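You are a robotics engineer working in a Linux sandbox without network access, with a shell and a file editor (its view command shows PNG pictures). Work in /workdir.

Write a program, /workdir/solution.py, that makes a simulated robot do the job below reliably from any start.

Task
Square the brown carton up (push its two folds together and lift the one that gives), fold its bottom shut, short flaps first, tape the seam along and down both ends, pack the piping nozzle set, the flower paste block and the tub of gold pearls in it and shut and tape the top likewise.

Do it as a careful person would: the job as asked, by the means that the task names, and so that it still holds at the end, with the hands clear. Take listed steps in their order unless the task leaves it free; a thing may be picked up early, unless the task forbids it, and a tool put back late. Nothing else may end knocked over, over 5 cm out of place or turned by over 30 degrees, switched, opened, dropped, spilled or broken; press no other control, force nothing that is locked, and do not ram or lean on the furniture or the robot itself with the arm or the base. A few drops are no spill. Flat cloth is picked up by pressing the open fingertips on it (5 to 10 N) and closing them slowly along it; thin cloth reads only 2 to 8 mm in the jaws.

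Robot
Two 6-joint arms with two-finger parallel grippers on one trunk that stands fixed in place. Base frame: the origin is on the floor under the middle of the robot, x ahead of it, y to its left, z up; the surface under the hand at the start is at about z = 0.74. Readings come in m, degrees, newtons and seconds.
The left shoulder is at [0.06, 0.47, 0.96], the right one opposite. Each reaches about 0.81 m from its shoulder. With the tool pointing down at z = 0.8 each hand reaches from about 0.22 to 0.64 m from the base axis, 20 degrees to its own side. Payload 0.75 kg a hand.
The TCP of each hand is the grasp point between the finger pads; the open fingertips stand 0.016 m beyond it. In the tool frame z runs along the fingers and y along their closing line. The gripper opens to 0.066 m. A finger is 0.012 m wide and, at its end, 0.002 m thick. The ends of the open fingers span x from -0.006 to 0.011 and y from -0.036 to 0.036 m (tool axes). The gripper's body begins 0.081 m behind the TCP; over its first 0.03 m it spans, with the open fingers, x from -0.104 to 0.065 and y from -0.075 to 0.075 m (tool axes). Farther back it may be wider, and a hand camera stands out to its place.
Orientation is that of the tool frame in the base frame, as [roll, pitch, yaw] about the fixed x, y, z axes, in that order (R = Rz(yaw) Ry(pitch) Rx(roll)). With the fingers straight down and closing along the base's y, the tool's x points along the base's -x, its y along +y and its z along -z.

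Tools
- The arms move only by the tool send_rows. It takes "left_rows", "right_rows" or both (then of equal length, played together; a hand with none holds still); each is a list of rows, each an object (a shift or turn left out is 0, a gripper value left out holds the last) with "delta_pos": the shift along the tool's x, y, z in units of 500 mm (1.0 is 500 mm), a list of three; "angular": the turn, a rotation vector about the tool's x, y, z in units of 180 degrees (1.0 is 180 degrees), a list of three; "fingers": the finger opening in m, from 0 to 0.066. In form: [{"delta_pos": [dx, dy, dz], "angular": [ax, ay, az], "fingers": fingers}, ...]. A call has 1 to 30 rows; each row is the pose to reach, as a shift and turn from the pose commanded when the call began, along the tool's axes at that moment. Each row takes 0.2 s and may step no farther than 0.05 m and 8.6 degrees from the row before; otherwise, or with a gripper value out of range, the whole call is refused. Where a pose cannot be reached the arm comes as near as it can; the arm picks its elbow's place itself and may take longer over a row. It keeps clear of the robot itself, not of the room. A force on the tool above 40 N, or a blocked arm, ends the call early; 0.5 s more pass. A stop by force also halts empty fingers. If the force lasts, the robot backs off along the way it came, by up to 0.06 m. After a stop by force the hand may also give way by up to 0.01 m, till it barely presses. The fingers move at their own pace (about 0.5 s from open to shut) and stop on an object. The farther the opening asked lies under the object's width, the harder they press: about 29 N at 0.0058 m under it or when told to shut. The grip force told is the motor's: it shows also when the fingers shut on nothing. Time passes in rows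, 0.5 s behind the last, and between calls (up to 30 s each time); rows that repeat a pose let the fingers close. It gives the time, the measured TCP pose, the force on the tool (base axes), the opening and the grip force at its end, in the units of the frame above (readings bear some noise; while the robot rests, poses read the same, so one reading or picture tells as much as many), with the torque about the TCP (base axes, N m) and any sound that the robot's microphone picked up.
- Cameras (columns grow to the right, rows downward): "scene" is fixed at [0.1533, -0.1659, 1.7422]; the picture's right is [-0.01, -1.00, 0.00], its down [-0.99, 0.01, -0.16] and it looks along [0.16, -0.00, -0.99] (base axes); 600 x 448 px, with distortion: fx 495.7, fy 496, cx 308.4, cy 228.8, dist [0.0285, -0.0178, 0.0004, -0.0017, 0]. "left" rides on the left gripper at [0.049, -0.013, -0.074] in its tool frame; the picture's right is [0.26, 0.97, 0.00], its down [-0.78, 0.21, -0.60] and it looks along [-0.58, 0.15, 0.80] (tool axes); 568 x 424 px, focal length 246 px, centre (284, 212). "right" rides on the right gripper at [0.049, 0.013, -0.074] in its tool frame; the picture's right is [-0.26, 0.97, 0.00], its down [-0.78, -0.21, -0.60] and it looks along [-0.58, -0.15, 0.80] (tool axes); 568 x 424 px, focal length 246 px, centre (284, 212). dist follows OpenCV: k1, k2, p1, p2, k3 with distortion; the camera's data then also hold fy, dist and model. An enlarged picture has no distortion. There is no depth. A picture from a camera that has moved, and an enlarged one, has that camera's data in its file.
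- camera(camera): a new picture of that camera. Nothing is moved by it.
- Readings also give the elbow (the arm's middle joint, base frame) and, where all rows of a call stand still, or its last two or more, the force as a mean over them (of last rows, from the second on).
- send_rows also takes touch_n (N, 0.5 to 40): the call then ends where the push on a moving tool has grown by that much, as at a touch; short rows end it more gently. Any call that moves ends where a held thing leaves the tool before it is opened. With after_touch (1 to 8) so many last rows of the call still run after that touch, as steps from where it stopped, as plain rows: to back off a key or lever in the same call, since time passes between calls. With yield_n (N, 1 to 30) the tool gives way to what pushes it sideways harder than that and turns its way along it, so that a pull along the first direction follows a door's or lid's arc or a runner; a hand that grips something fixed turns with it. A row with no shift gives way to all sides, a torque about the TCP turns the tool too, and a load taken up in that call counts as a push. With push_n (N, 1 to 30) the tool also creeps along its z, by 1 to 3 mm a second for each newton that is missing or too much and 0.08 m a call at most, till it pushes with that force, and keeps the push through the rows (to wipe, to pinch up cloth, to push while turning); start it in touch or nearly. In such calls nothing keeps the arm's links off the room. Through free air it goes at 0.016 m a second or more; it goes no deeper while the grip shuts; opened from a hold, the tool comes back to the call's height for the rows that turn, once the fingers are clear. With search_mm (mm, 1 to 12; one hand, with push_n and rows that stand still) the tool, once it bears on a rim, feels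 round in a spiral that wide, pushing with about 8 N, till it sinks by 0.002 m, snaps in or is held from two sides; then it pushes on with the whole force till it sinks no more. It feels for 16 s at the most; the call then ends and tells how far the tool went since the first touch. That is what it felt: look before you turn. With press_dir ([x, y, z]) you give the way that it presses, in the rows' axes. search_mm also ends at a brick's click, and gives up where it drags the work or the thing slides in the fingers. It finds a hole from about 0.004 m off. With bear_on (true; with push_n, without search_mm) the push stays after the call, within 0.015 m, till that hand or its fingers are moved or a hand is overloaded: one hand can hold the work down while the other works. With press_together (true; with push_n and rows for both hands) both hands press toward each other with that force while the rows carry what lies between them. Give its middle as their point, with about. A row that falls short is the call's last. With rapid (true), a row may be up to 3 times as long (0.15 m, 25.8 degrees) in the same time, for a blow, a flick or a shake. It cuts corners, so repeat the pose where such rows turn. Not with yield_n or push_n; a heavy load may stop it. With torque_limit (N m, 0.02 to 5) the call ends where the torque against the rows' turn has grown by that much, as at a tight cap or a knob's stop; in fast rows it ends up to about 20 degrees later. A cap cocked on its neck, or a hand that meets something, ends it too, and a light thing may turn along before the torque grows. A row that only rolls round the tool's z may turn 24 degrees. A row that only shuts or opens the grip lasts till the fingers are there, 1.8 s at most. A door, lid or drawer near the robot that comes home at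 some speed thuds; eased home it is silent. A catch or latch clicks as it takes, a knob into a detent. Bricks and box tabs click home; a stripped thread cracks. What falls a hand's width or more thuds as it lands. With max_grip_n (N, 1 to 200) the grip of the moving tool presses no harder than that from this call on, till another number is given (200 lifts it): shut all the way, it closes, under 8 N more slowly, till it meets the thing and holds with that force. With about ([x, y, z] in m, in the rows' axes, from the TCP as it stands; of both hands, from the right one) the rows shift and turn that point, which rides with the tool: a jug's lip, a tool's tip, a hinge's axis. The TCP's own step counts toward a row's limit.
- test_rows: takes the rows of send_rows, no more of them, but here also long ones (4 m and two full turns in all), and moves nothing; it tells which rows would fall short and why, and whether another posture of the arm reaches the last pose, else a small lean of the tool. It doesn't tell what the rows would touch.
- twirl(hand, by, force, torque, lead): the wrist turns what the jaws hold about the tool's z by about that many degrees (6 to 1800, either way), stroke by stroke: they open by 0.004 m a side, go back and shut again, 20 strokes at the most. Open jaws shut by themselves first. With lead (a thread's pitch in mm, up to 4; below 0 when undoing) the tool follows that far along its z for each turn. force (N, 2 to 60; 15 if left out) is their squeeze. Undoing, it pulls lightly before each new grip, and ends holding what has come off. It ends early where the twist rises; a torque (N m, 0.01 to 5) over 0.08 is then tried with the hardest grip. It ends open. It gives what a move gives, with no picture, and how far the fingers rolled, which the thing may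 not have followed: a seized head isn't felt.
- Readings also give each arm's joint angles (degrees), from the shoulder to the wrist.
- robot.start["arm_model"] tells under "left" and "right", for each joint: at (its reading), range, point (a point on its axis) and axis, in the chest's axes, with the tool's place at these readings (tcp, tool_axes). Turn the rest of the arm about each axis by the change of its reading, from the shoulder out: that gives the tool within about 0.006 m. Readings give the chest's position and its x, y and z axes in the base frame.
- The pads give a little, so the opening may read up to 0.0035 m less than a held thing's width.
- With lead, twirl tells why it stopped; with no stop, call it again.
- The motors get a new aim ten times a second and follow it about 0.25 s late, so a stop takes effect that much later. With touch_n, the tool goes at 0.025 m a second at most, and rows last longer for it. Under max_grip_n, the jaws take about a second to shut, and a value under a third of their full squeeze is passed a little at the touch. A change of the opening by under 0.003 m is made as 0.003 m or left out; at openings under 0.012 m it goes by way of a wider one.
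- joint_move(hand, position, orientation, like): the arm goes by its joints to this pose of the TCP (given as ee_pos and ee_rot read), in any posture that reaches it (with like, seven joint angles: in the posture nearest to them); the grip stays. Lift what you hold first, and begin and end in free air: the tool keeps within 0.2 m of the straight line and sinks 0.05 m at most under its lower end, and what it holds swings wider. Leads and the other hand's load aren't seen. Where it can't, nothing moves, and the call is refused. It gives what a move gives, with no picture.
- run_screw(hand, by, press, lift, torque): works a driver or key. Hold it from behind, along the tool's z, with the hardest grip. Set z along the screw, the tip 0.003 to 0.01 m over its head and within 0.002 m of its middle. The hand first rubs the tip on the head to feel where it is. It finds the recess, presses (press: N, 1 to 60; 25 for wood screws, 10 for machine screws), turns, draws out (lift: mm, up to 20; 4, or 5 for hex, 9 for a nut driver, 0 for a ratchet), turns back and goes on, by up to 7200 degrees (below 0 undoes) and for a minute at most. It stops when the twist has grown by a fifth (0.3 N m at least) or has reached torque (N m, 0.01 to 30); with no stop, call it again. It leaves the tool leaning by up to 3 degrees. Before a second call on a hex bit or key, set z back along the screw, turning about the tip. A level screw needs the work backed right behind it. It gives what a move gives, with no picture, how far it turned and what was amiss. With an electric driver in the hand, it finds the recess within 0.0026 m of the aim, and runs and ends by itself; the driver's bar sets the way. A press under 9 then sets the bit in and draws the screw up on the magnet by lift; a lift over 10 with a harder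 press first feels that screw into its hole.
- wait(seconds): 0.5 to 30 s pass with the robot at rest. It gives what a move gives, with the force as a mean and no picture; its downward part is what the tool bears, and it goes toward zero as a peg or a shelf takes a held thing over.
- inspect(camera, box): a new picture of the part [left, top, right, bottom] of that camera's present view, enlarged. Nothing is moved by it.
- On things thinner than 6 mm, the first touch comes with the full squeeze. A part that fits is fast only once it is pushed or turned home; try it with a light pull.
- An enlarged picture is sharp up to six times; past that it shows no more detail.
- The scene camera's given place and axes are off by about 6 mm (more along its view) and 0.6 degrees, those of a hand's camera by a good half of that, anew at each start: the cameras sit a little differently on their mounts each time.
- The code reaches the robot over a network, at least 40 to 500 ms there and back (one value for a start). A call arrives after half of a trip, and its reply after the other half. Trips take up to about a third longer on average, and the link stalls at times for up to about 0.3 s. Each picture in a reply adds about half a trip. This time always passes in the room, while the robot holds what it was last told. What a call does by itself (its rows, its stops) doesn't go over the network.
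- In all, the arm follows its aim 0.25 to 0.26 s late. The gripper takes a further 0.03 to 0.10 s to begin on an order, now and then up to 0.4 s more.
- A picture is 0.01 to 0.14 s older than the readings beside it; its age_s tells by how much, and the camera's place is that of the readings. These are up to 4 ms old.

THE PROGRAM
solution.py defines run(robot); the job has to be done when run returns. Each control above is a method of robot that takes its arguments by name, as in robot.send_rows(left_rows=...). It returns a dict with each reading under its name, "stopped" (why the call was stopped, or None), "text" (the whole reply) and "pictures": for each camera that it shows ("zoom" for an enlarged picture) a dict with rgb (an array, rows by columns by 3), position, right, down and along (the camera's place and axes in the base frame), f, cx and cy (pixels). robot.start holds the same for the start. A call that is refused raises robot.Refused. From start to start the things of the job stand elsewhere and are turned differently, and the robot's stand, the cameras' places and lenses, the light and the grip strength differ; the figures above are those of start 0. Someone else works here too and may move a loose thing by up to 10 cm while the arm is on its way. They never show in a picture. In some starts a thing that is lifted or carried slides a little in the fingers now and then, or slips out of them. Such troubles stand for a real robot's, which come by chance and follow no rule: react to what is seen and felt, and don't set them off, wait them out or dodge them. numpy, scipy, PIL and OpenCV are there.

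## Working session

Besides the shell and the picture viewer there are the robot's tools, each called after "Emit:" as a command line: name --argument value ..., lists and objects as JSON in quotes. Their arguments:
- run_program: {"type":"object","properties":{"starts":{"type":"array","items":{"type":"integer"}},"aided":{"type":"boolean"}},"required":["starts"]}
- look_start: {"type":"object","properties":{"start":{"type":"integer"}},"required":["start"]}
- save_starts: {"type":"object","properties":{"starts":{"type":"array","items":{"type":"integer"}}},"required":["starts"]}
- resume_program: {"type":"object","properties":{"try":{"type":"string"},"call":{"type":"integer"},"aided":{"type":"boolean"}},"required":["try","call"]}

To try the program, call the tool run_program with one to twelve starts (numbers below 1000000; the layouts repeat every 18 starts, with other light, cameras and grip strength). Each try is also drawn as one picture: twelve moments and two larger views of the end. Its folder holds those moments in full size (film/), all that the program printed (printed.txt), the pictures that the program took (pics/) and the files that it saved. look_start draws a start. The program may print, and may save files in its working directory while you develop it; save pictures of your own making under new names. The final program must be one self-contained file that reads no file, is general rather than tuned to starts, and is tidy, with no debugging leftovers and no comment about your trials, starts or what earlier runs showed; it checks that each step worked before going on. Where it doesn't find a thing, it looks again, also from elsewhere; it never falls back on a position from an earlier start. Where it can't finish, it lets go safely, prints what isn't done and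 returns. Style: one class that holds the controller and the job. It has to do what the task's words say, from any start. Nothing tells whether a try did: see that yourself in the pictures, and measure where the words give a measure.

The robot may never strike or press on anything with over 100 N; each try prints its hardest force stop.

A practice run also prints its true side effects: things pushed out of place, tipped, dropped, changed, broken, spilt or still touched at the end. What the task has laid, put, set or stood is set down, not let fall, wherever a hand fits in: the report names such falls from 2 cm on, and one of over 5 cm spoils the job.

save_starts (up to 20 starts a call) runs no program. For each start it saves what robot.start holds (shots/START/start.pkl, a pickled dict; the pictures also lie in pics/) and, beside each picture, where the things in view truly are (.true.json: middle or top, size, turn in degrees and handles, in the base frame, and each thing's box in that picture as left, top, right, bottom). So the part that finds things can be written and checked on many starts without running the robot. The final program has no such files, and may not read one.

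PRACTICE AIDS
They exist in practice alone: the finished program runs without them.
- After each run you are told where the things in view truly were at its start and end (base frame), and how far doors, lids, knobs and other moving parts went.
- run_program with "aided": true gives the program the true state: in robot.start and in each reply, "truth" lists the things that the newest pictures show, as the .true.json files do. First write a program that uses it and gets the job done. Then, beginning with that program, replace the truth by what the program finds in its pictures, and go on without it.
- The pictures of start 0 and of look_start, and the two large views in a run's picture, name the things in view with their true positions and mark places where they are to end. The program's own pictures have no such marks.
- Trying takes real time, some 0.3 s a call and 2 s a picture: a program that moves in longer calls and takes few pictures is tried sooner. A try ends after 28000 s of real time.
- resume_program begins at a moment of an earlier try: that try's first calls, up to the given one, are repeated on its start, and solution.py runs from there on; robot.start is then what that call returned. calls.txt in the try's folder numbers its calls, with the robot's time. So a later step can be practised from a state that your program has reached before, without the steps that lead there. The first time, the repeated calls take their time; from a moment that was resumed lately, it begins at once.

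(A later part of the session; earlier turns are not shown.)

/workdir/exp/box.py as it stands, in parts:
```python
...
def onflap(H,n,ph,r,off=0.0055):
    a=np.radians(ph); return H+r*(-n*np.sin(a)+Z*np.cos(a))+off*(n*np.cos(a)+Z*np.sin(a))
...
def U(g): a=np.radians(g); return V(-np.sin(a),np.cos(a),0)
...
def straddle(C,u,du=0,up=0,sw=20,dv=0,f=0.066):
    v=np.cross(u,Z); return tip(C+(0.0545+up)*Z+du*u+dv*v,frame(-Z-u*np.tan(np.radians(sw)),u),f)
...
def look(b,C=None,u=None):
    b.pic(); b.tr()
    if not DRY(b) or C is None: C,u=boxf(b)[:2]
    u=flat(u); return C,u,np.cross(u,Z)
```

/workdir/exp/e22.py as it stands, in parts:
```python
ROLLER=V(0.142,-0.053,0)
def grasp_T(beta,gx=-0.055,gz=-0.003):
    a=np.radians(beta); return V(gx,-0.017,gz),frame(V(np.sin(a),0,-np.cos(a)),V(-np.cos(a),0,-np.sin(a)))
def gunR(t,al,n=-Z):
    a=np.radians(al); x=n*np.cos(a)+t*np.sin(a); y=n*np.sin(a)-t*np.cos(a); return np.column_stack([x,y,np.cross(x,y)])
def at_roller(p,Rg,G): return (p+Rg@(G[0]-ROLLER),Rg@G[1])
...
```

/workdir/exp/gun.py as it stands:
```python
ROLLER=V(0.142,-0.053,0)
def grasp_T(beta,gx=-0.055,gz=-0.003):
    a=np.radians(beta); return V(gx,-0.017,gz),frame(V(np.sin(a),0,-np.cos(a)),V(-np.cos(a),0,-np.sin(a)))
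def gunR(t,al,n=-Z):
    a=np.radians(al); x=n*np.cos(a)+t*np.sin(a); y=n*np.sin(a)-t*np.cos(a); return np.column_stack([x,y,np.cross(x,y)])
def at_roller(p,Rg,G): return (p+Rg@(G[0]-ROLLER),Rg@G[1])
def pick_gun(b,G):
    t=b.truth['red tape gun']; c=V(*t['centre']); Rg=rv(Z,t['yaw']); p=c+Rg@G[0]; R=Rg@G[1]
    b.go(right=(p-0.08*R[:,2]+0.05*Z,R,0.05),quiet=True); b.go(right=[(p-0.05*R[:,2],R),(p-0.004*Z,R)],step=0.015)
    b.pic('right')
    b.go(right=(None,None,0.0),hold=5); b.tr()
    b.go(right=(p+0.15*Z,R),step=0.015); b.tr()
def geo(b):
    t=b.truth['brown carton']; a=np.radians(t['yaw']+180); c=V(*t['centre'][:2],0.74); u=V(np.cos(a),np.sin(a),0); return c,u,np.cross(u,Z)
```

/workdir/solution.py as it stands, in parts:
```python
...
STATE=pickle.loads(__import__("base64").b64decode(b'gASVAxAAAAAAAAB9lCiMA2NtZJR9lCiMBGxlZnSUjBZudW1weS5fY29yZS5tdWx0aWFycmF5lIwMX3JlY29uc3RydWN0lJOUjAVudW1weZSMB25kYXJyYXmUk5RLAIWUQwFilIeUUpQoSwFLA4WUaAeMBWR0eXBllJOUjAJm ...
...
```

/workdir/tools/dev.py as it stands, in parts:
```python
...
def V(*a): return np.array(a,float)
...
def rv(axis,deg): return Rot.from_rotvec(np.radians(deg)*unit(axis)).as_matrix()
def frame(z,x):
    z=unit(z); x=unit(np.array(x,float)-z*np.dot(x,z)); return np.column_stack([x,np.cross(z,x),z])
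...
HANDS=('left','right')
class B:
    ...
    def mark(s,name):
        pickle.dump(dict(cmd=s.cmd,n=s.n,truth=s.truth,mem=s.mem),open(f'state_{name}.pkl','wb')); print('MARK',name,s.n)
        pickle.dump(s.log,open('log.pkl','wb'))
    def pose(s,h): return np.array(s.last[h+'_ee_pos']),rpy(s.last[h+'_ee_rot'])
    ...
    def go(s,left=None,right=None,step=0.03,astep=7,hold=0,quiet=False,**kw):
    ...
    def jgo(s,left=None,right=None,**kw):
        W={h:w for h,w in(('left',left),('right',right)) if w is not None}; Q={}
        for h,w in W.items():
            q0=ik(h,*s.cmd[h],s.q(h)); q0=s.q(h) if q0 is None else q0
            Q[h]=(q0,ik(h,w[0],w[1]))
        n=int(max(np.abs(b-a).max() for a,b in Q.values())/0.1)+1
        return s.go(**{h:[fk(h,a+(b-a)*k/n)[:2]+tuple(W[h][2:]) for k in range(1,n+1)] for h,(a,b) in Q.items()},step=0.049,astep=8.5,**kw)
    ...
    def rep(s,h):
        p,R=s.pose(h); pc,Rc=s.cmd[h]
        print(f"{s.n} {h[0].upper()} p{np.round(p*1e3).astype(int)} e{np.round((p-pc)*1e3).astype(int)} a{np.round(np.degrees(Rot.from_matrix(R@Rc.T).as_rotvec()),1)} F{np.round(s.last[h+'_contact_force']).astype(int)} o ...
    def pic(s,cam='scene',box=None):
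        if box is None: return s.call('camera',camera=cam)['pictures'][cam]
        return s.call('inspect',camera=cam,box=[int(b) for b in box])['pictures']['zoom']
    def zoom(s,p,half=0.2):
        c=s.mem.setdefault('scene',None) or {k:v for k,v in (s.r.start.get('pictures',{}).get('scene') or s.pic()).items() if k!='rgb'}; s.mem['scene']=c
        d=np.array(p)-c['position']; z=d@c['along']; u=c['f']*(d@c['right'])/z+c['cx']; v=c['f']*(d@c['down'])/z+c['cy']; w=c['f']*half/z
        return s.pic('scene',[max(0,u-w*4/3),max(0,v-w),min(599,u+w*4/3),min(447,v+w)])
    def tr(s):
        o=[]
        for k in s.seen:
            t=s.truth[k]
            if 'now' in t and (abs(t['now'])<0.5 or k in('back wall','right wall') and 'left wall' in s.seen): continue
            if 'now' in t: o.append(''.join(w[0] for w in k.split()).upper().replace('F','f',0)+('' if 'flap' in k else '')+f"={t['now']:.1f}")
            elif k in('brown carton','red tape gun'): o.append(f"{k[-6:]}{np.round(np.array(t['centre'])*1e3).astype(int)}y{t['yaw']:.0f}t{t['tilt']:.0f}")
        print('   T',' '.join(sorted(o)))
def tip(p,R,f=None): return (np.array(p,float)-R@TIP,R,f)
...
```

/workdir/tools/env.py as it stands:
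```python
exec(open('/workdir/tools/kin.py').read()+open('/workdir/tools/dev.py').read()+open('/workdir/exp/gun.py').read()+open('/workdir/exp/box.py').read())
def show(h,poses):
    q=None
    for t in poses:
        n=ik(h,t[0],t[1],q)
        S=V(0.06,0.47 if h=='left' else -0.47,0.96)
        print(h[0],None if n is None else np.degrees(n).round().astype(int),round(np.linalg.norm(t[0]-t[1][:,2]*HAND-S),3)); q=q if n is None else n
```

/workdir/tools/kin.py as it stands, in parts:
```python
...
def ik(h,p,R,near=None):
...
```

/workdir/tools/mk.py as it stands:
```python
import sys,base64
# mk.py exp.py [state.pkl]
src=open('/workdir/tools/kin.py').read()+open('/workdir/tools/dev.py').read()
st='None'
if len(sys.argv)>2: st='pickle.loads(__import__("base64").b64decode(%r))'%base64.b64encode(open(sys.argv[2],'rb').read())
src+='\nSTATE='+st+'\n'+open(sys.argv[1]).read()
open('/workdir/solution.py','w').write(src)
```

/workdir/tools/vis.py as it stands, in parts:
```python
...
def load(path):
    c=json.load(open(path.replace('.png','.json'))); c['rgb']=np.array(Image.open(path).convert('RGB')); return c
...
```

Emit:
resume_program --try "028_start15" --call 118 --aided true

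```text
start 15: the program ran to its end; ended at 260 s after 21 calls; force stops 0; side effects: kit gun was pushed out of place; picture: runs/029_start15/film.png
truly, at the start (base frame, m): brown carton middle [0.429, 0.009, 0.742], turned -82.0 degrees; piping nozzle set middle [0.338, 0.259, 0.76], turned -52.0 degrees; brown carton inside top [0.385, 0.002, 0.818], turned -82.0 degrees; flower paste block middle [0.457, 0.253, 0.757], turned 19.0 degrees; tub of gold pearls middle [0.557, 0.218, 0.772], turned -65.0 degrees; brown carton back bottom flap middle [0.363, -0.153, 0.751], turned to 0.0 degrees (shut 90.0, open 0.0); brown carton back wall middle [0.451, -0.14, 0.751], turned to 178.0 degrees (shut 90.0, open 0.0); brown carton front bottom flap middle [0.341, -0.004, 0.742], turned to 0.0 degrees (shut 90.0, open 0.0); brown carton left bottom flap middle [0.34, 0.026, 0.748], turned to 0.0 degrees (shut 90.0, open 0.0); brown carton left wall middle [0.424, 0.038, 0.748], turned to 2.0 degrees (shut 90.0, open 0.0); brown carton back top flap middle [0.539, -0.127, 0.751], turned to 0.0 degrees (shut 90.0, open 0.0); brown carton front top flap middle [0.517, 0.022, 0.742], turned to 0.0 degrees (shut 90.0, open 0.0); brown carton left top flap middle [0.508, 0.051, 0.748], turned to 0.0 degrees (shut 90.0, open 0.0); red tape gun middle [0.421, -0.368, 0.769], turned 25.0 degrees; carton leaflet middle [0.738, -0.047, 0.873], turned -94.0 degrees
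truly, at the end (base frame, m): brown carton middle [0.453, -0.075, 0.895], turned 57.0 degrees; piping nozzle set middle [0.338, 0.259, 0.76], turned -52.0 degrees; brown carton inside top [0.415, -0.051, 0.819], turned 57.0 degrees; flower paste block middle [0.458, 0.254, 0.757], turned 19.0 degrees; tub of gold pearls middle [0.557, 0.218, 0.772], turned -65.0 degrees; brown carton front bottom flap middle [0.378, -0.027, 0.896], turned to -1.1 degrees (shut 90.0, open 0.0); brown carton right bottom flap middle [0.452, 0.011, 0.817], turned to 88.5 degrees (shut 90.0, open 0.0); brown carton left bottom flap middle [0.374, -0.103, 0.82], turned to 83.4 degrees (shut 90.0, open 0.0); brown carton back bottom flap middle [0.39, -0.027, 0.767], turned to 41.8 degrees (shut 90.0, open 0.0); brown carton front top flap middle [0.527, -0.124, 0.895], turned to 1.1 degrees (shut 90.0, open 0.0); brown carton right wall middle [0.512, 0.017, 0.818], turned to 87.4 degrees (shut 90.0, open 0.0); brown carton left wall middle [0.396, -0.162, 0.818], turned to 87.4 degrees (shut 90.0, open 0.0); brown carton left top flap middle [0.468, -0.209, 0.818], turned to 0.0 degrees (shut 90.0, open 0.0); brown carton back wall middle [0.456, -0.07, 0.742], turned to 92.6 degrees (shut 90.0, open 0.0); brown carton right top flap middle [0.584, -0.029, 0.819], turned to -0.0 degrees (shut 90.0, open 0.0); brown carton back top flap middle [0.531, -0.118, 0.742], turned to 1.1 degrees (shut 90.0, open 0.0)
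truly, parts that move: brown carton back bottom flap turns from 90 (shut) to 0 (open) degrees: 0 at the start, -8.1 to 45.8 on the way, 41.8 at the end; brown carton back wall turns from 90 (shut) to 0 (open) degrees: 178 at the start, 88.3 to 178 on the way, 92.6 at the end; brown carton front bottom flap turns from 90 (shut) to 0 (open) degrees: 0 at the start, -1.1 to 12 on the way, -1.1 at the end; brown carton left bottom flap turns from 90 (shut) to 0 (open) degrees: 0 at the start, 0 to 84 on the way, 83.4 at the end; brown carton left wall turns from 90 (shut) to 0 (open) degrees: 2 at the start, 2 to 91.7 on the way, 87.4 at the end; brown carton back top flap turns from 90 (shut) to 0 (open) degrees: 0 at the start, -2.4 to 3.5 on the way, 1.1 at the end; brown carton front top flap turns from 90 (shut) to 0 (open) degrees: 0 at the start, -0.6 to 4 on the way, 1.1 at the end; brown carton left top flap turns from 90 (shut) to 0 (open) degrees: 0 at the start, 0 to 0 on the way, 0 at the end
   T BBF=-4.1 BTF=0.6 FTF=1.1 LBF=83.3 LW=87.4 RBF=87.9 carton[303 -88 870]y-39t90
120 L p[354  31 968] e[-3  0  2] a[-0.9  0.4  0. ] F[-2  7  0] o2.7 q[ 69  28  75 -39  71  33]
   T BBF=25.0 BTF=0.6 FTF=-0.6 LBF=83.3 LW=87.5 RBF=88.1 carton[299 -91 871]y-40t88 pe gun[ 444 -529  769]y38t0
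   T BBF=3.6 BTF=0.6 FTF=1.3 LBF=83.3 LW=87.7 RBF=88.0 carton[305 -88 870]y-39t91
125 R p[331 -91 992] e[-4 -4  2] a[-0.8 -0.9  0.8] F[-6 -8 -1] o65.7 q[ 56   3 106  -5  38   7]
   T BBF=7.6 BTF=0.7 FBF=7.2 FTF=1.3 LBF=83.5 LW=88.0 RBF=88.0 carton[316 -84 878]y-37t94
   T BBF=11.1 BTF=2.2 FBF=12.0 FTF=1.3 LBF=83.6 LW=88.5 RBF=88.0 carton[337 -72 879]y-35t95
127 R p[354 -66 932] e[-3 -6  2] a[-2.2 -1.   1.9] F[ -8 -10   3] o65.5 q[ 55  13 104  -6  31   5]
   T BBF=10.7 BTF=3.5 FBF=1.5 LBF=83.3 LW=87.5 RBF=87.9 carton[356 -55 867]y-33t90
128 R p[366 -81 930] e[-16  12   1] a[-0.8 -0.2  2.8] F[-4  3  4] o65.9 q[ 52  12 106   1  29  -4]
   T BBF=8.4 BTF=-2.4 FBF=1.5 FTF=1.9 LBF=83.3 LW=91.7 RBF=87.9 carton[367 -68 866]y-30t90
   T BBF=10.1 BTF=-1.1 FBF=1.4 FTF=1.0 LBF=83.4 LW=89.9 RBF=87.9 carton[384 -75 866]y-18t90 pe gun[ 444 -529  769]y38t0
   T BBF=9.2 BTF=-1.0 FBF=1.4 FTF=1.0 LBF=83.4 LW=89.8 RBF=87.9 carton[384 -75 866]y-18t90 pe gun[ 444 -529  769]y38t0
132 L p[371  54 972] e[4 7 0] a[0.1 0.2 0.8] F[-3  8 -1] o65.9 q[ 58  16  90 -18  48  38]
   T BBF=9.3 BTF=-1.0 FBF=1.4 LBF=83.4 LW=88.3 RBF=87.9 carton[384 -74 866]y-17t89 pe gun[ 444 -529  769]y38t0
133 L p[372  47 963] e[14 15  6] a[ 0.5 -0.9  1.7] F[-3 12  6] o65.9 q[ 59  18  89 -21  48  41]
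   T BBF=20.1 BTF=-1.1 FBF=0.9 FTF=2.8 LBF=83.4 LW=87.5 RBF=87.9 carton[384 -75 866]y-16t90 pe gun[ 444 -529  769]y38t0
134 L p[378  40 953] e[23 15 18] a[-0.2 -2.   1.8] F[ 0  8 15] o65.9 q[ 60  20  89 -23  45  43]
   T BBF=36.8 BTF=-1.7 FBF=0.5 FTF=3.5 LBF=83.4 LW=87.4 RBF=88.4 carton[385 -77 866]y-16t90 pe gun[ 444 -529  769]y38t0
135 L p[378  36 950] e[23 11 30] a[-0.9 -3.1  1.1] F[-4 12 24] o65.9 q[ 60  20  90 -24  44  44]
   T BBF=45.5 BTF=-2.3 FTF=4.0 LBF=83.9 LW=87.3 RBF=88.6 carton[386 -78 866]y-16t90 pe gun[ 444 -529  769]y38t0
   T BBF=41.8 BTF=1.1 FBF=-1.1 FTF=1.1 LBF=83.4 LW=87.4 RBF=88.5 carton[453 -75 895]y57t180
MARK a 139
```

```bash
cd /workdir; cat > tools/lg.py <<'E'
import sys,pickle
exec(open('/workdir/tools/env.py').read())
log=pickle.load(open(sys.argv[1]+'/log.pkl','rb'))
for n,name,cmd,r in log:
    if int(sys.argv[2])<=n<=int(sys.argv[3]):
        for h in HANDS:
            if len(sys.argv)>4 and h[0] not in sys.argv[4]: continue
            q=np.radians(np.delete(r[h+'_joint angles'],2)); qc=ik(h,*cmd[h],q)
            print(n,h[0],'e',np.round((np.array(r[h+'_ee_pos'])-cmd[h][0])*1e3).astype(int),'dq',None if qc is None else np.degrees(q-qc).round(1),'F',np.round(r[h+'_contact_force']).astype(int),'T',np.round(r[h+'_wrist_torque'],1),'o',round(r[h+'_opening']*1e3,1))
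E
python3 tools/lg.py runs/029_start15 120 128; echo; python3 tools/lg.py runs/027_start15 111 117; echo;  python3 tools/lg.py runs/028_start15 123 127
```

```text
120 l e [-3  0  2] dq [ 0.2 -0.6  0.6  0.6 -0.5  0.5] F [-2  7  0] T [-0.3  0.4 -0.1] o 2.7
120 r e [0 0 0] dq [ 0.   0.1 -0.1  0.   0.1 -0.1] F [4 2 0] T [-0.  -0.1  0. ] o 49.8
121 l e [ 1 -1 -3] dq [ 0.2  0.6 -0.4 -0.7  0.   0.2] F [ 5 -8  4] T [ 0.3 -0.   0. ] o 2.3
121 r e [0 0 0] dq [ 0.  -0.  -0.1  0.   0.1 -0.1] F [3 3 0] T [-0.  -0.1 -0. ] o 49.8
123 l e [ 1 -1 -2] dq [ 0.2  0.5 -0.3 -0.6 -0.1  0.2] F [ 4 -6  3] T [ 0.2 -0.1 -0. ] o 2.3
123 r e [ 0 -2  0] dq [ 0.2 -0.1  0.  -0.9  0.4  0.1] F [3 4 1] T [-0.1  0.1  0. ] o 65.7
124 l e [ 1 -1 -2] dq [ 0.1  0.4 -0.3 -0.6 -0.1  0.2] F [ 5 -7  2] T [ 0.2 -0.1 -0. ] o 2.3
124 r e [-3 -4  2] dq [ 0.4 -1.1  0.8 -1.3  0.4  0.7] F [-3 -4 -1] T [-0.  0. -0.] o 65.7
125 l e [10  7 -3] dq [-1.1  0.4 -0.1 -0.7  0.   0.2] F [ 6 -2  1] T [0.1 0.1 0. ] o 2.3
125 r e [-4 -4  2] dq [ 0.6 -1.   0.8 -1.3  0.4  0.2] F [-6 -8 -1] T [ 0.  -0.1  0.1] o 65.7
126 l e [24 21 -5] dq [-3.1  0.4  0.1 -1.3  0.2  0. ] F [ 8  3 -2] T [ 0.2 -0.2  0.1] o 2.5
126 r e [-6 -6  2] dq [ 0.5 -1.2  0.9 -1.3  1.3 -0.5] F [ -9 -13   2] T [-0.2  0.2  0.3] o 65.5
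127 l e [37 32 -4] dq [-4.7  0.4  0.2 -2.   0.3 -0.7] F [10  7  1] T [ 0.5 -0.3  0.1] o 3.2
127 r e [-3 -6  2] dq [ 0.2 -0.9  0.4 -1.3  1.6 -1.5] F [ -8 -10   3] T [-0.3  0.2  0.4] o 65.5
128 l e [33 29 -4] dq [-4.3  0.3  0.2 -1.7  0.3  1.2] F [9 3 3] T [ 0.7 -0.1  0.4] o 3.2
128 r e [-16  12   1] dq [ 2.4 -0.1 -0.3 -1.   0.9  0.2] F [-4  3  4] T [-0.1  0.3  0.3] o 65.9

111 l e [-2  4  0] dq [ 0.5 -0.4  0.5 -1.   0.8  0.4] F [-2  6  0] T [ 0.1 -0.   0.1] o 0.0
111 r e [ 4 -2 -1] dq [-0.5  1.1 -1.6  0.3  1.1  0. ] F [-2 -1  1] T [0.  0.1 0. ] o 2.3
112 l e [-14  -3   2] dq [ 1.9 -0.6  0.6 -0.8  0.1  0.8] F [-7  6  0] T [-0.1 -0.  -0. ] o 0.0
112 r e [ 9 -5 -2] dq [-1.   1.1 -1.6  0.2  0.8  0.8] F [ 1 -2  2] T [ 0.1  0.  -0.1] o 2.3
113 l e [-24 -10   6] dq [ 3.3 -0.9  0.3 -1.1  0.2  1.3] F [-10   3   4] T [ 0.1  0.  -0. ] o 0.0
113 r e [ 16 -11  -1] dq [-1.9  1.1 -1.7 -0.1  0.6  1.4] F [ 2 -2 -1] T [ 0.1 -0.1 -0.3] o 2.5
114 l e [-10 -10  16] dq [ 1.8 -1.2 -0.6 -1.9 -0.2  1.4] F [-4  0  9] T [-0.2 -0.1 -0. ] o 0.0
114 r e [ 19 -14  -1] dq [-2.2  1.1 -1.7 -0.2  0.8  1.5] F [ 2 -5  3] T [-0.1 -0.2 -0.3] o 2.5
116 l e [-10 -10  13] dq [ 1.8 -1.  -0.7 -1.4  0.1  1.4] F [-3 -1  8] T [-0.1 -0.1 -0. ] o 0.0
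116 r e [ 18 -13  -1] dq [-2.1  1.1 -1.7 -0.2  0.8  1.5] F [ 3 -2  2] T [-0.  -0.1 -0.3] o 2.5
117 l e [ -1   1 -12] dq [ 0.3  1.   0.7 -1.  -0.1  0.6] F [ 0 -1 -4] T [-0.2  0.  -0.1] o 0.0
117 r e [ 6 -3 -1] dq [-0.6  0.9 -1.3  0.   0.5  0.4] F [8 7 9] T [-0.3  0.1  0. ] o 2.3

123 l e [ 5  3 -9] dq [-0.4  1.5 -1.3 -0.7  0.7  0.5] F [11 -6  1] T [ 0.1  0.1 -0.2] o 65.9
123 r e [-2 -3 -3] dq [ 0.1 -0.2  0.7 -0.6  0.1  0.6] F [-4 -5  0] T [-0.2 -0.   0. ] o 65.7
124 l e [25 19 -9] dq [-2.9  1.5 -1.4 -1.   0.8 -0.3] F [14 -1  2] T [ 0.   0.2 -0.4] o 65.9
124 r e [-4 -3 -2] dq [ 0.3 -0.5  0.7  0.1  0.3 -0.4] F [-6 -8  3] T [-0.1  0.1  0.1] o 65.7
125 l e [23 17 -5] dq [-2.7  0.8 -1.  -1.3  0.6 -0.1] F [10 -2  1] T [-0.   0.2 -0.2] o 65.9
125 r e [-3 -2 -1] dq [ 0.2 -0.4  0.6  0.3  0.2 -0.4] F [-2 -5  2] T [-0.1  0.1 -0.1] o 65.7
126 l e [8 6 3] dq [-0.8 -0.2 -0.7 -1.   0.5  0.3] F [3 0 3] T [ 0.2  0.1 -0.2] o 65.9
126 r e [-1 -1  3] dq [ 0.  -0.4  0.1 -0.3 -0.   0.1] F [-4 -3  4] T [-0.2  0.1 -0. ] o 65.7
127 l e [9 6 5] dq [-1.  -0.3 -0.8 -0.9  0.5  0.6] F [3 2 2] T [ 0.   0.2 -0.1] o 65.9
127 r e [1 3 7] dq [ 0.1 -0.3 -0.6  2.1  0.  -1.4] F [-2  0  4] T [-0.1  0.1 -0. ] o 65.7
```

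```bash
cd /workdir
cat > tools/st.py <<'E'
import sys,pickle,glob
log=pickle.load(open(sys.argv[1]+'/log.pkl','rb')); n=int(sys.argv[2])
f=glob.glob(sys.argv[1]+'/state_*.pkl'); st=pickle.load(open(f[0],'rb'))
l=[l for l in log if l[0]<=n][-1]; st.update(n=n,cmd=l[2])
for e in log:
    if e[0]<=n:
        for t in e[3].get('truth',[]) or []: st['truth'][t['name'].replace('brown carton ','')]=t
pickle.dump(st,open('/tmp/st.pkl','wb'))
E
cat >> exp/box.py <<'E'
def press(b,h,g,H,n,pose,r=0.06,end=92,dph=14,ph0=0,lead=0.045,verbose=True):
    """h pushes flap (hinge H, outward n) by feedback while g holds. pose(pt,ph)->(tcp,R,f) puts the pushing tip at pt"""
    g0=b.pose(g)[0] if g else None; ph=ph0
    for i in range(16):
        d=(b.pose(g)[0]-g0)*V(1,1,0) if g else 0*Z
        if i:
            pt=b.pose(h)[0]-pose(0*Z,ph)[0]-H-d; ph=np.degrees(np.arctan2(-pt@n,pt[2])+np.arcsin(0.004/np.hypot(pt@n,pt[2])))
            if verbose: print(f'  ph {ph:.0f} r {np.hypot(pt@n,pt[2])*1e3:.0f} d {d@n*1e3:.0f} e{np.round((b.cmd[h][0]-b.pose(h)[0])*1e3)}',end=''); b.tr()
            if ph>end-2: return True
        nx=min(ph+dph,end+3); t=pose(onflap(H+d,n,nx,r,0.004),nx)
        e=b.cmd[h][0]-b.pose(h)[0] if i else 0*Z; e=e*min(1,lead/(np.linalg.norm(e)+1e-9))
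        k={h:(t[0]+e-0.5*d,)+t[1:]}
        if g: k[g]=(b.cmd[g][0]-0.5*d,None)
        if not b.go(step=0.01,quiet=True,**k): return False
    return False
E
cat exp/gun.py exp/box.py > exp/e23.py; cat >> exp/e23.py <<'E'
def run(robot):
    b=B(robot,STATE); C,u,v=look(b,V(0.345,-0.03,0.866),U(51)); C[2]=0.866
    b.go(left=(b.cmd['left'][0]-0.005*Z,None),quiet=True)
    def groove(pt,ph,t=17):
        R=frame(-Z+v*np.tan(np.radians(t))+u*np.tan(np.radians(12)),u); y=R[:,1]*np.sign(R[:,1]@v)
        return tip(pt-0.034*y,R,0.066)
    H=C-0.075*v+0.051*Z-0.02*u
    b.jgo(right=groove(onflap(H,-v,0,0.10,0.03),0),quiet=True)
    b.go(right=[groove(onflap(H,-v,0,0.06,0.02),0),groove(onflap(H,-v,0,0.06,0.006),0)],step=0.015,quiet=True)
    if not press(b,'right','left',H,-v,groove): b.pic(); return
    b.go(left=(None,None,0.066),hold=2,quiet=True); C,u,v=look(b,C,u); b.mark('a')
    def G(pt,ph): return tip(pt-0.033*v,frame(-Z-u*np.tan(np.radians(30)),u),0.066)
    H=C+0.075*v+0.051*Z+0.05*u
    b.go(left=G(onflap(H,v,0,0.05,0.008),0),step=0.01,quiet=True); b.tr()
    if not press(b,'left','right',H,v,G,r=0.047): b.pic(); return
    b.pic(); p,R=b.cmd['right']
    b.go(right=[(p+0.05*Z-0.01*v,R),(p+0.12*Z-0.12*u-0.05*v,R)],step=0.02,quiet=True); look(b,C,u); b.rep('left'); b.pic('left'); b.mark('b')
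E
python3 tools/st.py runs/028_start15 118; python3 tools/mk.py exp/e23.py /tmp/st.pkl;  python3 tools/dry.py runs/028_start15 118
```

```text
dry ok, calls to 143 sim s 26
```

Emit:
resume_program --try "028_start15" --call 118 --aided true

```text
start 15: the program ran to its end; ended at 266 s after 30 calls; force stops 0; side effects: kit gun was pushed out of place; kit carton back bottom is still touched; kit carton front bottom is still touched; picture: runs/030_start15/film.png
truly, at the start (base frame, m): brown carton middle [0.429, 0.009, 0.742], turned -82.0 degrees; piping nozzle set middle [0.338, 0.259, 0.76], turned -52.0 degrees; brown carton inside top [0.385, 0.002, 0.818], turned -82.0 degrees; flower paste block middle [0.457, 0.253, 0.757], turned 19.0 degrees; tub of gold pearls middle [0.557, 0.218, 0.772], turned -65.0 degrees; brown carton back bottom flap middle [0.363, -0.153, 0.751], turned to 0.0 degrees (shut 90.0, open 0.0); brown carton back wall middle [0.451, -0.14, 0.751], turned to 178.0 degrees (shut 90.0, open 0.0); brown carton front bottom flap middle [0.341, -0.004, 0.742], turned to 0.0 degrees (shut 90.0, open 0.0); brown carton left bottom flap middle [0.34, 0.026, 0.748], turned to 0.0 degrees (shut 90.0, open 0.0); brown carton left wall middle [0.424, 0.038, 0.748], turned to 2.0 degrees (shut 90.0, open 0.0); brown carton back top flap middle [0.539, -0.127, 0.751], turned to 0.0 degrees (shut 90.0, open 0.0); brown carton front top flap middle [0.517, 0.022, 0.742], turned to 0.0 degrees (shut 90.0, open 0.0); brown carton left top flap middle [0.508, 0.051, 0.748], turned to 0.0 degrees (shut 90.0, open 0.0); red tape gun middle [0.421, -0.368, 0.769], turned 25.0 degrees; carton leaflet middle [0.738,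 -0.047, 0.873], turned -94.0 degrees
truly, at the end (base frame, m): brown carton middle [0.313, -0.098, 0.866], turned -32.0 degrees; piping nozzle set middle [0.338, 0.259, 0.76], turned -52.0 degrees; brown carton inside top [0.353, -0.033, 0.911], turned -32.0 degrees; flower paste block middle [0.458, 0.254, 0.757], turned 19.0 degrees; tub of gold pearls middle [0.557, 0.218, 0.772], turned -65.0 degrees; brown carton left bottom flap middle [0.296, 0.0, 0.913], turned to 90.0 degrees (shut 90.0, open 0.0); brown carton front bottom flap middle [0.333, -0.066, 0.917], turned to 90.3 degrees (shut 90.0, open 0.0); brown carton left wall middle [0.265, 0.022, 0.866], turned to 87.4 degrees (shut 90.0, open 0.0); brown carton back bottom flap middle [0.379, -0.003, 0.917], turned to 89.6 degrees (shut 90.0, open 0.0); brown carton right bottom flap middle [0.415, -0.069, 0.913], turned to 90.0 degrees (shut 90.0, open 0.0); brown carton back wall middle [0.399, 0.029, 0.866], turned to 92.6 degrees (shut 90.0, open 0.0); brown carton left top flap middle [0.265, 0.022, 0.781], turned to 0.0 degrees (shut 90.0, open 0.0); brown carton front top flap middle [0.313, -0.097, 0.778], turned to 2.1 degrees (shut 90.0, open 0.0); brown carton right wall middle [0.447, -0.091, 0.866], turned to 87.4 degrees (shut 90.0, open 0.0); brown carton right top flap middle [0.447, -0.091, 0.781], turned to -0.0 degrees (shut 90.0, open 0.0); red tape gun middle [0.444, -0.529, 0.769], turned 38.0 degrees
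truly, parts that move: brown carton back bottom flap turns from 90 (shut) to 0 (open) degrees: 0 at the start, -6.5 to 89.6 on the way, 89.6 at the end; brown carton back wall turns from 90 (shut) to 0 (open) degrees: 178 at the start, 90.6 to 178 on the way, 92.6 at the end; brown carton front bottom flap turns from 90 (shut) to 0 (open) degrees: 0 at the start, 0 to 90.3 on the way, 90.3 at the end; brown carton left bottom flap turns from 90 (shut) to 0 (open) degrees: 0 at the start, 0 to 90 on the way, 90 at the end; brown carton left wall turns from 90 (shut) to 0 (open) degrees: 2 at the start, 2 to 89.4 on the way, 87.4 at the end; brown carton back top flap turns from 90 (shut) to 0 (open) degrees: 0 at the start, -1.2 to 6.2 on the way, 1.5 at the end; brown carton front top flap turns from 90 (shut) to 0 (open) degrees: 0 at the start, 0 to 8.4 on the way, 2.1 at the end; brown carton left top flap turns from 90 (shut) to 0 (open) degrees: 0 at the start, 0 to 0 on the way, 0 at the end
F=6.2 FBF=18.6 FTF=1.1 LBF=84.1 LW=88.9 RBF=87.9 carton[318 -84 869]y-38t91
  ph 32 r 56 d -12 e[-11.  14.   1.]   T BBF=-2.0 BTF=5.7 FBF=25.6 FTF=1.0 LBF=84.6 LW=89.4 RBF=87.9 carton[319 -81 867]y-38t90
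  ph 44 r 58 d -9 e[-6. 10.  1.]   T BBF=-2.0 BTF=2.8 FBF=37.3 FTF=1.1 LBF=88.5 LW=87.4 RBF=87.9 carton[316 -81 866]y-36t90
  ph 57 r 59 d -6 e[-2.  7.  1.]   T BBF=-1.9 BTF=0.8 FBF=51.4 FTF=2.6 LBF=88.7 LW=87.4 RBF=87.9 carton[315 -84 866]y-36t90
  ph 70 r 60 d -4 e[ 1.  3. -0.]   T BBF=-1.9 BTF=-0.7 FBF=64.7 FTF=3.9 LBF=89.0 LW=87.4 RBF=87.9 carton[314 -86 866]y-36t90
  ph 80 r 68 d 1 e[ 1. -2. -6.]   T BBF=-2.2 BTF=-1.2 FBF=76.1 FTF=4.3 LBF=89.3 LW=87.4 RBF=88.2 carton[313 -91 866]y-35t90
  ph 92 r 68 d 7 e[ 2. -5. -8.]   T BBF=-2.9 BTF=-1.2 FBF=88.3 FTF=8.4 LBF=89.6 LW=88.0 RBF=89.5 carton[309 -96 866]y-35t90
   T BBF=-6.5 BTF=-1.0 FBF=89.4 FTF=8.1 LBF=89.7 LW=88.0 RBF=89.6 carton[309 -96 866]y-35t90
MARK a 133
   T BBF=-6.2 BTF=-1.0 FBF=90.0 FTF=5.6 LBF=89.7 LW=88.0 RBF=89.7 carton[310 -97 866]y-34t90
  ph -0 r 46 d 0 e[-7. -9.  1.]   T BBF=-2.5 BTF=-1.0 FBF=90.3 FTF=4.4 LBF=90.0 LW=88.0 RBF=90.0 carton[311 -97 866]y-33t89
  ph 7 r 45 d -0 e[-12. -13.   2.]   T BBF=2.7 BTF=-1.0 FBF=90.3 FTF=4.0 LBF=90.0 LW=87.7 RBF=90.0 carton[311 -98 866]y-33t89
  ph 15 r 45 d -0 e[-16. -16.   3.]   T BBF=10.1 BTF=-1.0 FBF=90.3 FTF=3.9 LBF=90.0 LW=87.4 RBF=90.0 carton[310 -99 866]y-32t90
  ph 21 r 45 d -1 e[-23. -19.   3.]   T BBF=15.7 BTF=-1.0 FBF=90.3 FTF=3.9 LBF=90.0 LW=87.4 RBF=90.0 carton[ 311 -100  866]y-32t90
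  ph 29 r 45 d -2 e[-27. -21.   3.]   T BBF=23.0 BTF=-1.0 FBF=90.3 FTF=4.7 LBF=90.0 LW=87.4 RBF=90.0 carton[ 311 -101  866]y-32t90
  ph 38 r 46 d -2 e[-31. -22.   1.]   T BBF=32.6 BTF=-1.0 FBF=90.3 FTF=4.7 LBF=90.0 LW=87.4 RBF=90.0 carton[ 311 -101  866]y-32t90
  ph 48 r 48 d -2 e[-33. -21.  -2.]   T BBF=43.4 BTF=-1.0 FBF=90.3 FTF=4.7 LBF=90.0 LW=87.4 RBF=90.0 carton[ 311 -101  866]y-32t90
  ph 66 r 66 d -0 e[-17.  -9.  -7.]   T BBF=63.5 FBF=90.3 FTF=3.7 LBF=90.0 LW=87.4 RBF=90.0 carton[ 311 -100  866]y-32t90
  ph 80 r 66 d 1 e[ -2.   1. -11.]   T BBF=78.4 BTF=1.0 FBF=90.3 FTF=2.7 LBF=90.0 LW=87.4 RBF=90.0 carton[312 -99 866]y-32t90
  ph 90 r 61 d 2 e[ 11.   8. -14.]   T BBF=89.4 BTF=1.8 FBF=90.3 FTF=1.9 LBF=90.0 LW=87.4 RBF=90.0 carton[313 -98 866]y-32t90
   T BBF=89.6 BTF=1.5 FBF=90.3 FTF=2.2 LBF=90.0 LW=87.4 RBF=90.0 carton[313 -98 866]y-32t90
147 L p[294 -14 936] e[-11  -9  14] a[-1.1 -1.1 -1.3] F[-3 -2 11] o65.9 q[ 70  22  89 -25  44  48]
MARK b 148
```

```bash
cd /workdir
cat >> exp/box.py <<'E'
def gunth(u,th):
    """th: lean of the gun from upright; <0 handle leans toward travel u"""
    return gunR(u,th)
def gunrep(b,C,u):
    t=b.truth['red tape gun']; v=np.cross(u,Z); M=np.array([u,v,Z]); c=V(*t['centre']); h=V(*t['handles'][0])
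    d=c-h; a=np.arctan2(d@u,-d[2])-np.arctan2(-0.017,0.094)*1; Rg=gunR(u,np.degrees(a)); r=c+Rg@ROLLER
    print('   gun c',np.round(M@(c-C)*1e3),'h',np.round(M@(h-C)*1e3),'th %.0f'%np.degrees(a),'roller',np.round(M@(r-C)*1e3),'seen' if 'red tape gun' in b.seen else 'OLD')
E
python3 - <<'E'
exec(open('tools/env.py').read())
import json
t=[t for t in json.load(open(__import__('glob').glob('shots/15/pics/*scene*.true.json')[0])) if 'gun' in t['name']][0]
print(rv(Z,-t['yaw'])@(V(*t['handles'][0])-V(*t['centre'])))
C=V(0.356,-0.034,0.866); u=U(58); G=grasp_T(35)
show('right',[at_roller(C+a*u+z*Z,gunR(u,th),G) for a,z,th in((-0.17,0.05,5),(-0.12,0,5),(-0.12,0.06,0),(-0.05,0.066,-10),(0,0.066,-30),(0.11,0.066,-60),(0.12,0,-60),(0.12,0,-35))])
Rg=rv(Z,38); c=V(0.444,-0.529,0.769); show('right',[(c+Rg@G[0],Rg@G[1])])
E
cat runs/011_start15/printed.txt | head -30; cat exp/e7.py | tail -15
```

```text
3 R p[ 377 -404  763] e[-2  3  1] a[ 0.9  0.3 -0.2] F[-3  0  4] o50.0 q[   4   20  149  150   26 -169]
5 R p[ 377 -403  763] e[-1  4  1] a[0.6 0.1 0.6] F[-3 -1  2] o21.8 q[   4   20  149  150   26 -170]
   T LW=2.0 carton[429   9 742]y-82t0 pe gun[ 422 -370  769]y26t0
6 R p[ 372 -404  905] e[ -7   3 -11] a[0.6 1.8 0.7] F[  2   1 -10] o21.8 q[  4 -14 144  36  22 -52]
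   T LW=2.0 carton[429   9 742]y-82t0 pe gun[ 403 -367  901]y27t8
9 R p[ 452 -158 1036] e[-3 -2 -5] a[ 0.4  0.5 -0.2] F[-4 -6 -5] o21.8 q[ 55  11  98 118 -56  68]
   T LW=2.0 carton[436   3 742]y-82t0 pe gun[ 466 -181 1002]y-68t93
{'name': 'red tape gun', 'centre': [0.466, -0.181, 1.002], 'size': [0.307, 0.125, 0.058], 'yaw': -68.0, 'tilt': 93, 'foot_top_z': [0.835, 1.168], 'handles': [[0.453, -0.138, 1.086]]}
MARK a 12
13 R p[ 454 -157  982] e[-1 -1  0] a[ 1.1  0.5 -0.6] F[-1  0 -1] o21.8 q[ 55  15 103 111 -52  79]
   T LW=2.0 carton[436   3 742]y-82t0 pe gun[ 467 -180  945]y-69t93
14 R p[ 455 -156  972] e[ 0 -1  1] a[ 1.1  0.4 -0.7] F[ 0  0 -1] o21.8 q[ 55  16 104 110 -51  81]
   T LW=2.0 carton[436   2 742]y-82t0 pe gun[ 467 -179  936]y-69t93
15 R p[ 455 -156  963] e[-1 -1  1] a[ 1.1  0.4 -0.7] F[ 0  1 -2] o21.8 q[ 55  17 104 109 -51  83]
   T LW=2.0 carton[436   2 742]y-82t0 pe gun[ 467 -179  926]y-69t93
16 R p[ 455 -157  953] e[-1 -1  1] a[ 1.1  0.4 -0.7] F[ 0  0 -1] o21.8 q[ 55  18 105 108 -50  85]
   T LW=2.0 carton[436   2 742]y-82t0 pe gun[ 467 -180  915]y-70t93
19 R p[ 448 -109  952] e[ 0 -3  0] a[ 0.4  0.2 -0.3] F[-3 -5 -1] o21.8 q[ 60  24  96 111 -55  82]
   T LW=2.0 carton[436   2 742]y-82t0 pe gun[ 461 -132  915]y-69t93
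20 R p[438 -39 950] e[ 0 -3 -1] a[ 0.3  0.2 -0.4] F[-3 -8 -2] o21.8 q[ 65  34  78 116 -62  76]
   T LW=2.0 carton[436   2 742]y-82t0 pe gun[452 -62 915]y-69t93
MARK b 23
24 R p[437 -37 986] e[ -1   0 -25] a[-1.3  1.3 -0.5] F[ 2  2 -9] o21.8 q[ 65  33  73 120 -66  68]
   T LW=2.0 carton[436   2 742]y-82t0 pe gun[451 -61 952]y-73t92
MARK c 27
        return tip(c+s*0.105*u-0.047*v+0.055*d+n*(0.004+out)+0.07*Z,frame(z,-Z),0)
    b.go(left=[(p+0.015*u+0.03*Z,R),(p+0.03*u+0.15*Z,R)],quiet=True)
    t=FP(0,0.02); b.jm('left',t[0]+0.12*Z,t[1]); b.go(left=t); b.pic(); b.tr()
    for top in (30,60,90,110):
        b.go(left=[FP(a) for a in np.arange(top-30,top+1,10)],step=0.01); b.pic('left'); b.tr()
        if top==90: b.mark('a'); b.pic()
        if top<110:
            b.go(left=[FP(a) for a in np.arange(top,max(-10,top-61),-10)],step=0.01,quiet=True); b.tr()
    b.mark('b')
    p,R=b.cmd['right']
    b.go(right=(p-0.03*u+0.02*Z,R),step=0.005); b.pic(); b.tr()
    b.go(right=(p-0.08*u+0.08*Z,R),quiet=True); b.tr()
    b.go(left=[FP(a) for a in np.arange(110,30,-10)],step=0.01,quiet=True); b.pic(); b.tr()
    b.call('wait',seconds=5); b.tr()
    b.mark('c')Traceback (most recent call last):
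  File "<stdin>", line 3, in <module>
TypeError: string indices must be integers, not 'str'
```

```bash
cd /workdir; python3 - <<'E'
exec(open('tools/env.py').read())
print(rv(Z,-25)@(V(0.343,-0.423,0.769)-V(0.421,-0.368,0.769)))
C=V(0.356,-0.034,0.866); u=U(58); G=grasp_T(35)
show('right',[at_roller(C+a*u+z*Z,gunR(u,th),G) for a,z,th in((-0.17,0.05,5),(-0.12,0,5),(-0.12,0.06,0),(-0.05,0.066,-10),(0,0.066,-30),(0.11,0.066,-60),(0.12,0,-60),(0.12,0,-35))])
Rg=rv(Z,38); c=V(0.444,-0.529,0.769); show('right',[(c+Rg@G[0],Rg@G[1])])
E
tail -14 exp/e8.py; grep -n "jm\|joint" runs/011_start15/calls.txt | cut -c1-300
```

```text
[-0.0939 -0.0169  0.    ]
r [ 23  17  74  42  49 131] 0.517
r [ 29  13  90  47  37 125] 0.47
r [ 32   9  83  33  41 139] 0.492
r [ 50   2  91   2  32 166] 0.467
r [ 74   4  92 -51  40 207] 0.461
r [101  32  71 -76  72 213] 0.525
r [102  37  75 -79  70 223] 0.516
r [ 92  19  87 -67  53 229] 0.479
r [ -34   27  128   71   35 -136] 0.317
    pick_gun(b,G); b.pic('right')
    top=c+0.012*Z; P=lambda s,h,al: at_roller(top+s*u+(0.012+h)*Z,gunR(u,al),G)
    RL=frame(-u-Z,u*0-Z)
    b.go(left=[tip(top+0.085*u-0.0*v+0.1*Z,RL),tip(top+0.085*u-0.0*v-0.012*Z,RL)],quiet=True)
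    b.go(right=P(-0.2,0.08,-20)); b.pic(); b.pic('right'); b.pic('left'); b.tr(); print(b.truth['red tape gun'])
    b.mark('a')
    for h in(0.02,0.01,0.0,-0.01):
        b.go(right=P(-0.2,h,-20),step=0.005); b.tr()
    b.pic('left'); b.pic('right')
    b.go(right=P(-0.15,-0.01,-20),step=0.005); b.tr()
    b.go(right=P(-0.08,-0.01,-20),step=0.005); b.tr(); b.pic('left'); b.pic('right'); b.pic()
    b.mark('b')
    b.go(right=P(-0.08,0.05,-20),step=0.005); b.tr(); b.pic('left'); b.pic('right'); b.pic()
    b.mark('c')
```

```bash
cd /workdir; cat exp/gun.py exp/box.py > exp/e24.py; cat >> exp/e24.py <<'E'
def run(robot):
    b=B(robot,STATE); C,u,v=look(b,V(0.356,-0.034,0.866),U(58)); G=grasp_T(35)
    b.jgo(right=(V(0.4,-0.45,0.98),grasp_T(35)[1],0.05),quiet=True); b.pic()
    pick_gun(b,G)
    P=lambda a,z,th:at_roller(C+a*u+z*Z,gunR(u,th),G)
    b.go(right=(b.cmd['right'][0]+0.12*Z,None),step=0.02,quiet=True)
    b.jgo(right=P(-0.19,0.03,3)); b.pic(); gunrep(b,C,u); b.mark('a')
    b.go(right=P(-0.135,0.0,3),step=0.01); gunrep(b,C,u)
    b.go(right=P(-0.105,0.0,3),step=0.004); gunrep(b,C,u); b.tr()
    b.go(right=P(-0.095,0.0,3),step=0.004); gunrep(b,C,u); b.tr()
    b.go(right=P(-0.095,0.05,3),step=0.005); gunrep(b,C,u); b.tr(); b.pic('right'); b.mark('b')
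    b.go(right=[P(-0.095,0.062,3),P(-0.085,0.06,3),P(-0.05,0.052,3)],step=0.005); gunrep(b,C,u); b.tr(); b.pic('right'); b.pic('left'); b.zoom(C-0.1*u,0.15); b.mark('c')
E
python3 tools/mk.py exp/e24.py runs/030_start15/state_b.pkl;  python3 tools/dry.py runs/030_start15 148
```

```text
dry ok, calls to 169 sim s 32
```

Emit:
resume_program --try "030_start15" --call 148 --aided true

```text
start 15: the program ran to its end; ended at 302 s after 22 calls; force stops 0; side effects: kit carton back bottom is still touched; kit carton front bottom is still touched; kit gun is still touched; picture: runs/031_start15/film.png
truly, at the start (base frame, m): brown carton middle [0.429, 0.009, 0.742], turned -82.0 degrees; piping nozzle set middle [0.338, 0.259, 0.76], turned -52.0 degrees; brown carton inside top [0.385, 0.002, 0.818], turned -82.0 degrees; flower paste block middle [0.457, 0.253, 0.757], turned 19.0 degrees; tub of gold pearls middle [0.557, 0.218, 0.772], turned -65.0 degrees; brown carton back bottom flap middle [0.363, -0.153, 0.751], turned to 0.0 degrees (shut 90.0, open 0.0); brown carton back wall middle [0.451, -0.14, 0.751], turned to 178.0 degrees (shut 90.0, open 0.0); brown carton front bottom flap middle [0.341, -0.004, 0.742], turned to 0.0 degrees (shut 90.0, open 0.0); brown carton left bottom flap middle [0.34, 0.026, 0.748], turned to 0.0 degrees (shut 90.0, open 0.0); brown carton left wall middle [0.424, 0.038, 0.748], turned to 2.0 degrees (shut 90.0, open 0.0); brown carton back top flap middle [0.539, -0.127, 0.751], turned to 0.0 degrees (shut 90.0, open 0.0); brown carton front top flap middle [0.517, 0.022, 0.742], turned to 0.0 degrees (shut 90.0, open 0.0); brown carton left top flap middle [0.508, 0.051, 0.748], turned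 to 0.0 degrees (shut 90.0, open 0.0); red tape gun middle [0.421, -0.368, 0.769], turned 25.0 degrees; carton leaflet middle [0.738, -0.047, 0.873], turned -94.0 degrees
truly, at the end (base frame, m): brown carton middle [0.314, -0.097, 0.866], turned -32.0 degrees; piping nozzle set middle [0.338, 0.259, 0.76], turned -52.0 degrees; brown carton inside top [0.354, -0.032, 0.911], turned -32.0 degrees; flower paste block middle [0.458, 0.254, 0.757], turned 19.0 degrees; tub of gold pearls middle [0.557, 0.218, 0.772], turned -65.0 degrees; brown carton left bottom flap middle [0.298, 0.001, 0.913], turned to 89.9 degrees (shut 90.0, open 0.0); brown carton front bottom flap middle [0.334, -0.065, 0.917], turned to 90.2 degrees (shut 90.0, open 0.0); red tape gun middle [0.483, -0.121, 1.049], turned -36.0 degrees; brown carton left wall middle [0.266, 0.022, 0.866], turned to 87.5 degrees (shut 90.0, open 0.0); brown carton back bottom flap middle [0.38, -0.002, 0.917], turned to 89.7 degrees (shut 90.0, open 0.0); brown carton right bottom flap middle [0.416, -0.068, 0.913], turned to 89.9 degrees (shut 90.0, open 0.0); brown carton back wall middle [0.4, 0.03, 0.866], turned to 92.5 degrees (shut 90.0, open 0.0); brown carton left top flap middle [0.266, 0.022, 0.781], turned to 0.0 degrees (shut 90.0, open 0.0); brown carton right wall middle [0.448, -0.09, 0.866], turned to 87.5 degrees (shut 90.0, open 0.0); brown carton right top flap middle [0.448, -0.09, 0.782], turned to -0.0 degrees (shut 90.0, open 0.0); carton leaflet middle [0.738, -0.047, 0.873], turned -94.0 degrees
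truly, parts that move: brown carton back bottom flap turns from 90 (shut) to 0 (open) degrees: 0 at the start, -6.5 to 89.7 on the way, 89.7 at the end; brown carton back wall turns from 90 (shut) to 0 (open) degrees: 178 at the start, 90.6 to 178 on the way, 92.5 at the end; brown carton front bottom flap turns from 90 (shut) to 0 (open) degrees: 0 at the start, 0 to 90.3 on the way, 90.2 at the end; brown carton left bottom flap turns from 90 (shut) to 0 (open) degrees: 0 at the start, 0 to 90 on the way, 89.9 at the end; brown carton left wall turns from 90 (shut) to 0 (open) degrees: 2 at the start, 2 to 89.4 on the way, 87.5 at the end; brown carton back top flap turns from 90 (shut) to 0 (open) degrees: 0 at the start, -1.2 to 6.2 on the way, 1.9 at the end; brown carton front top flap turns from 90 (shut) to 0 (open) degrees: 0 at the start, 0 to 8.4 on the way, 1.7 at the end; brown carton left top flap turns from 90 (shut) to 0 (open) degrees: 0 at the start, 0 to 0 on the way, 0 at the end
   T BBF=89.6 BTF=1.5 FBF=90.3 FTF=2.1 LBF=90.0 LW=87.4 RBF=90.0 carton[313 -98 866]y-32t90
153 R p[ 408 -571  760] e[-4  5 -3] a[ 1.   0.4 -0.4] F[-4  0  7] o49.8 q[ -34   28  129   73   35 -137]
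155 R p[ 410 -572  759] e[-1  4 -3] a[ 1.1  0.1 -0.4] F[-2 -1  5] o21.8 q[ -34   28  128   73   35 -138]
   T BBF=89.7 FBF=90.3 LBF=90.0 LW=87.5 RBF=90.0 carton[313 -98 866]y-32t90 pe gun[ 445 -529  769]y39t1
156 R p[ 405 -571  899] e[ -6   5 -17] a[1.5 1.9 0.2] F[ 1 -1 -9] o21.8 q[ -34    5  125   45   51 -101]
   T BBF=89.7 FBF=90.3 LBF=90.0 LW=87.5 RBF=90.0 carton[313 -98 866]y-32t90 pe gun[ 435 -526  908]y40t2
159 R p[ 558 -158 1079] e[ -1  -3 -12] a[-0.6  1.3  0.1] F[-8 -3 -6] o21.8 q[ 22  19  76  44  47 126]
   gun c [-252.   -5.  166.] h [-244.   -7.  261.] th 6 roller [-185.   -5.   30.] seen
MARK a 160
161 R p[ 515 -127 1037] e[  3  -1 -24] a[-1.2  2.6 -0.2] F[ 9  6 -4] o21.8 q[ 28  16  88  46  38 124]
   gun c [-199.   -2.  125.] h [-192.   -2.  220.] th 6 roller [-132.   -2.  -11.] seen
162 R p[ 498 -120 1040] e[ 11 -10 -21] a[-1.9  0.8 -0.4] F[11  3 -4] o21.8 q[ 31  13  92  45  34 125]
   gun c [-183.   -5.  128.] h [-172.   -6.  222.] th 4 roller [-120.   -5.  -10.] seen
   T BBF=89.7 FBF=90.2 LBF=89.9 LW=87.5 RBF=89.9 carton[314 -97 866]y-32t90 pe gun[ 509 -134  994]y150t90
163 R p[ 494 -118 1040] e[ 16 -13 -20] a[-2.5 -0.3 -0.2] F[12  3 -5] o21.8 q[ 31  12  93  44  33 125]
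   gun c [-179.   -5.  129.] h [-166.   -6.  223.] th 2 roller [-121.   -5.  -11.] seen
   T BBF=89.7 FBF=90.2 LBF=89.9 LW=87.5 RBF=89.9 carton[314 -97 866]y-32t90 pe gun[ 506 -132  995]y150t90
164 R p[ 493 -118 1083] e[ 15 -12 -28] a[-2.9  0.3 -0.2] F[ 5  0 -9] o21.8 q[ 32  11  86  36  40 135]
   gun c [-178.   -8.  170.] h [-166.   -6.  265.] th 3 roller [-119.   -8.   31.] seen
   T BBF=89.7 FBF=90.2 LBF=89.9 LW=87.5 RBF=89.9 carton[314 -97 866]y-32t90 pe gun[ 504 -134 1036]y171t89
MARK b 165
  !! 166 ['heard: rip']
166 R p[ 464 -101 1094] e[ 24 -19 -19] a[-3.8 -2.7  0. ] F[14  2 -3] o23.7 q[ 36   7  90  30  36 140]
   gun c [-154.   -8.  183.] h [-124.   -8.  274.] th -8 roller [-120.   -8.   35.] seen
   T BBF=89.7 FBF=90.2 LBF=89.9 LW=87.5 RBF=89.9 carton[314 -97 866]y-32t90 pe gun[ 483 -121 1049]y-37t89
MARK c 170
```

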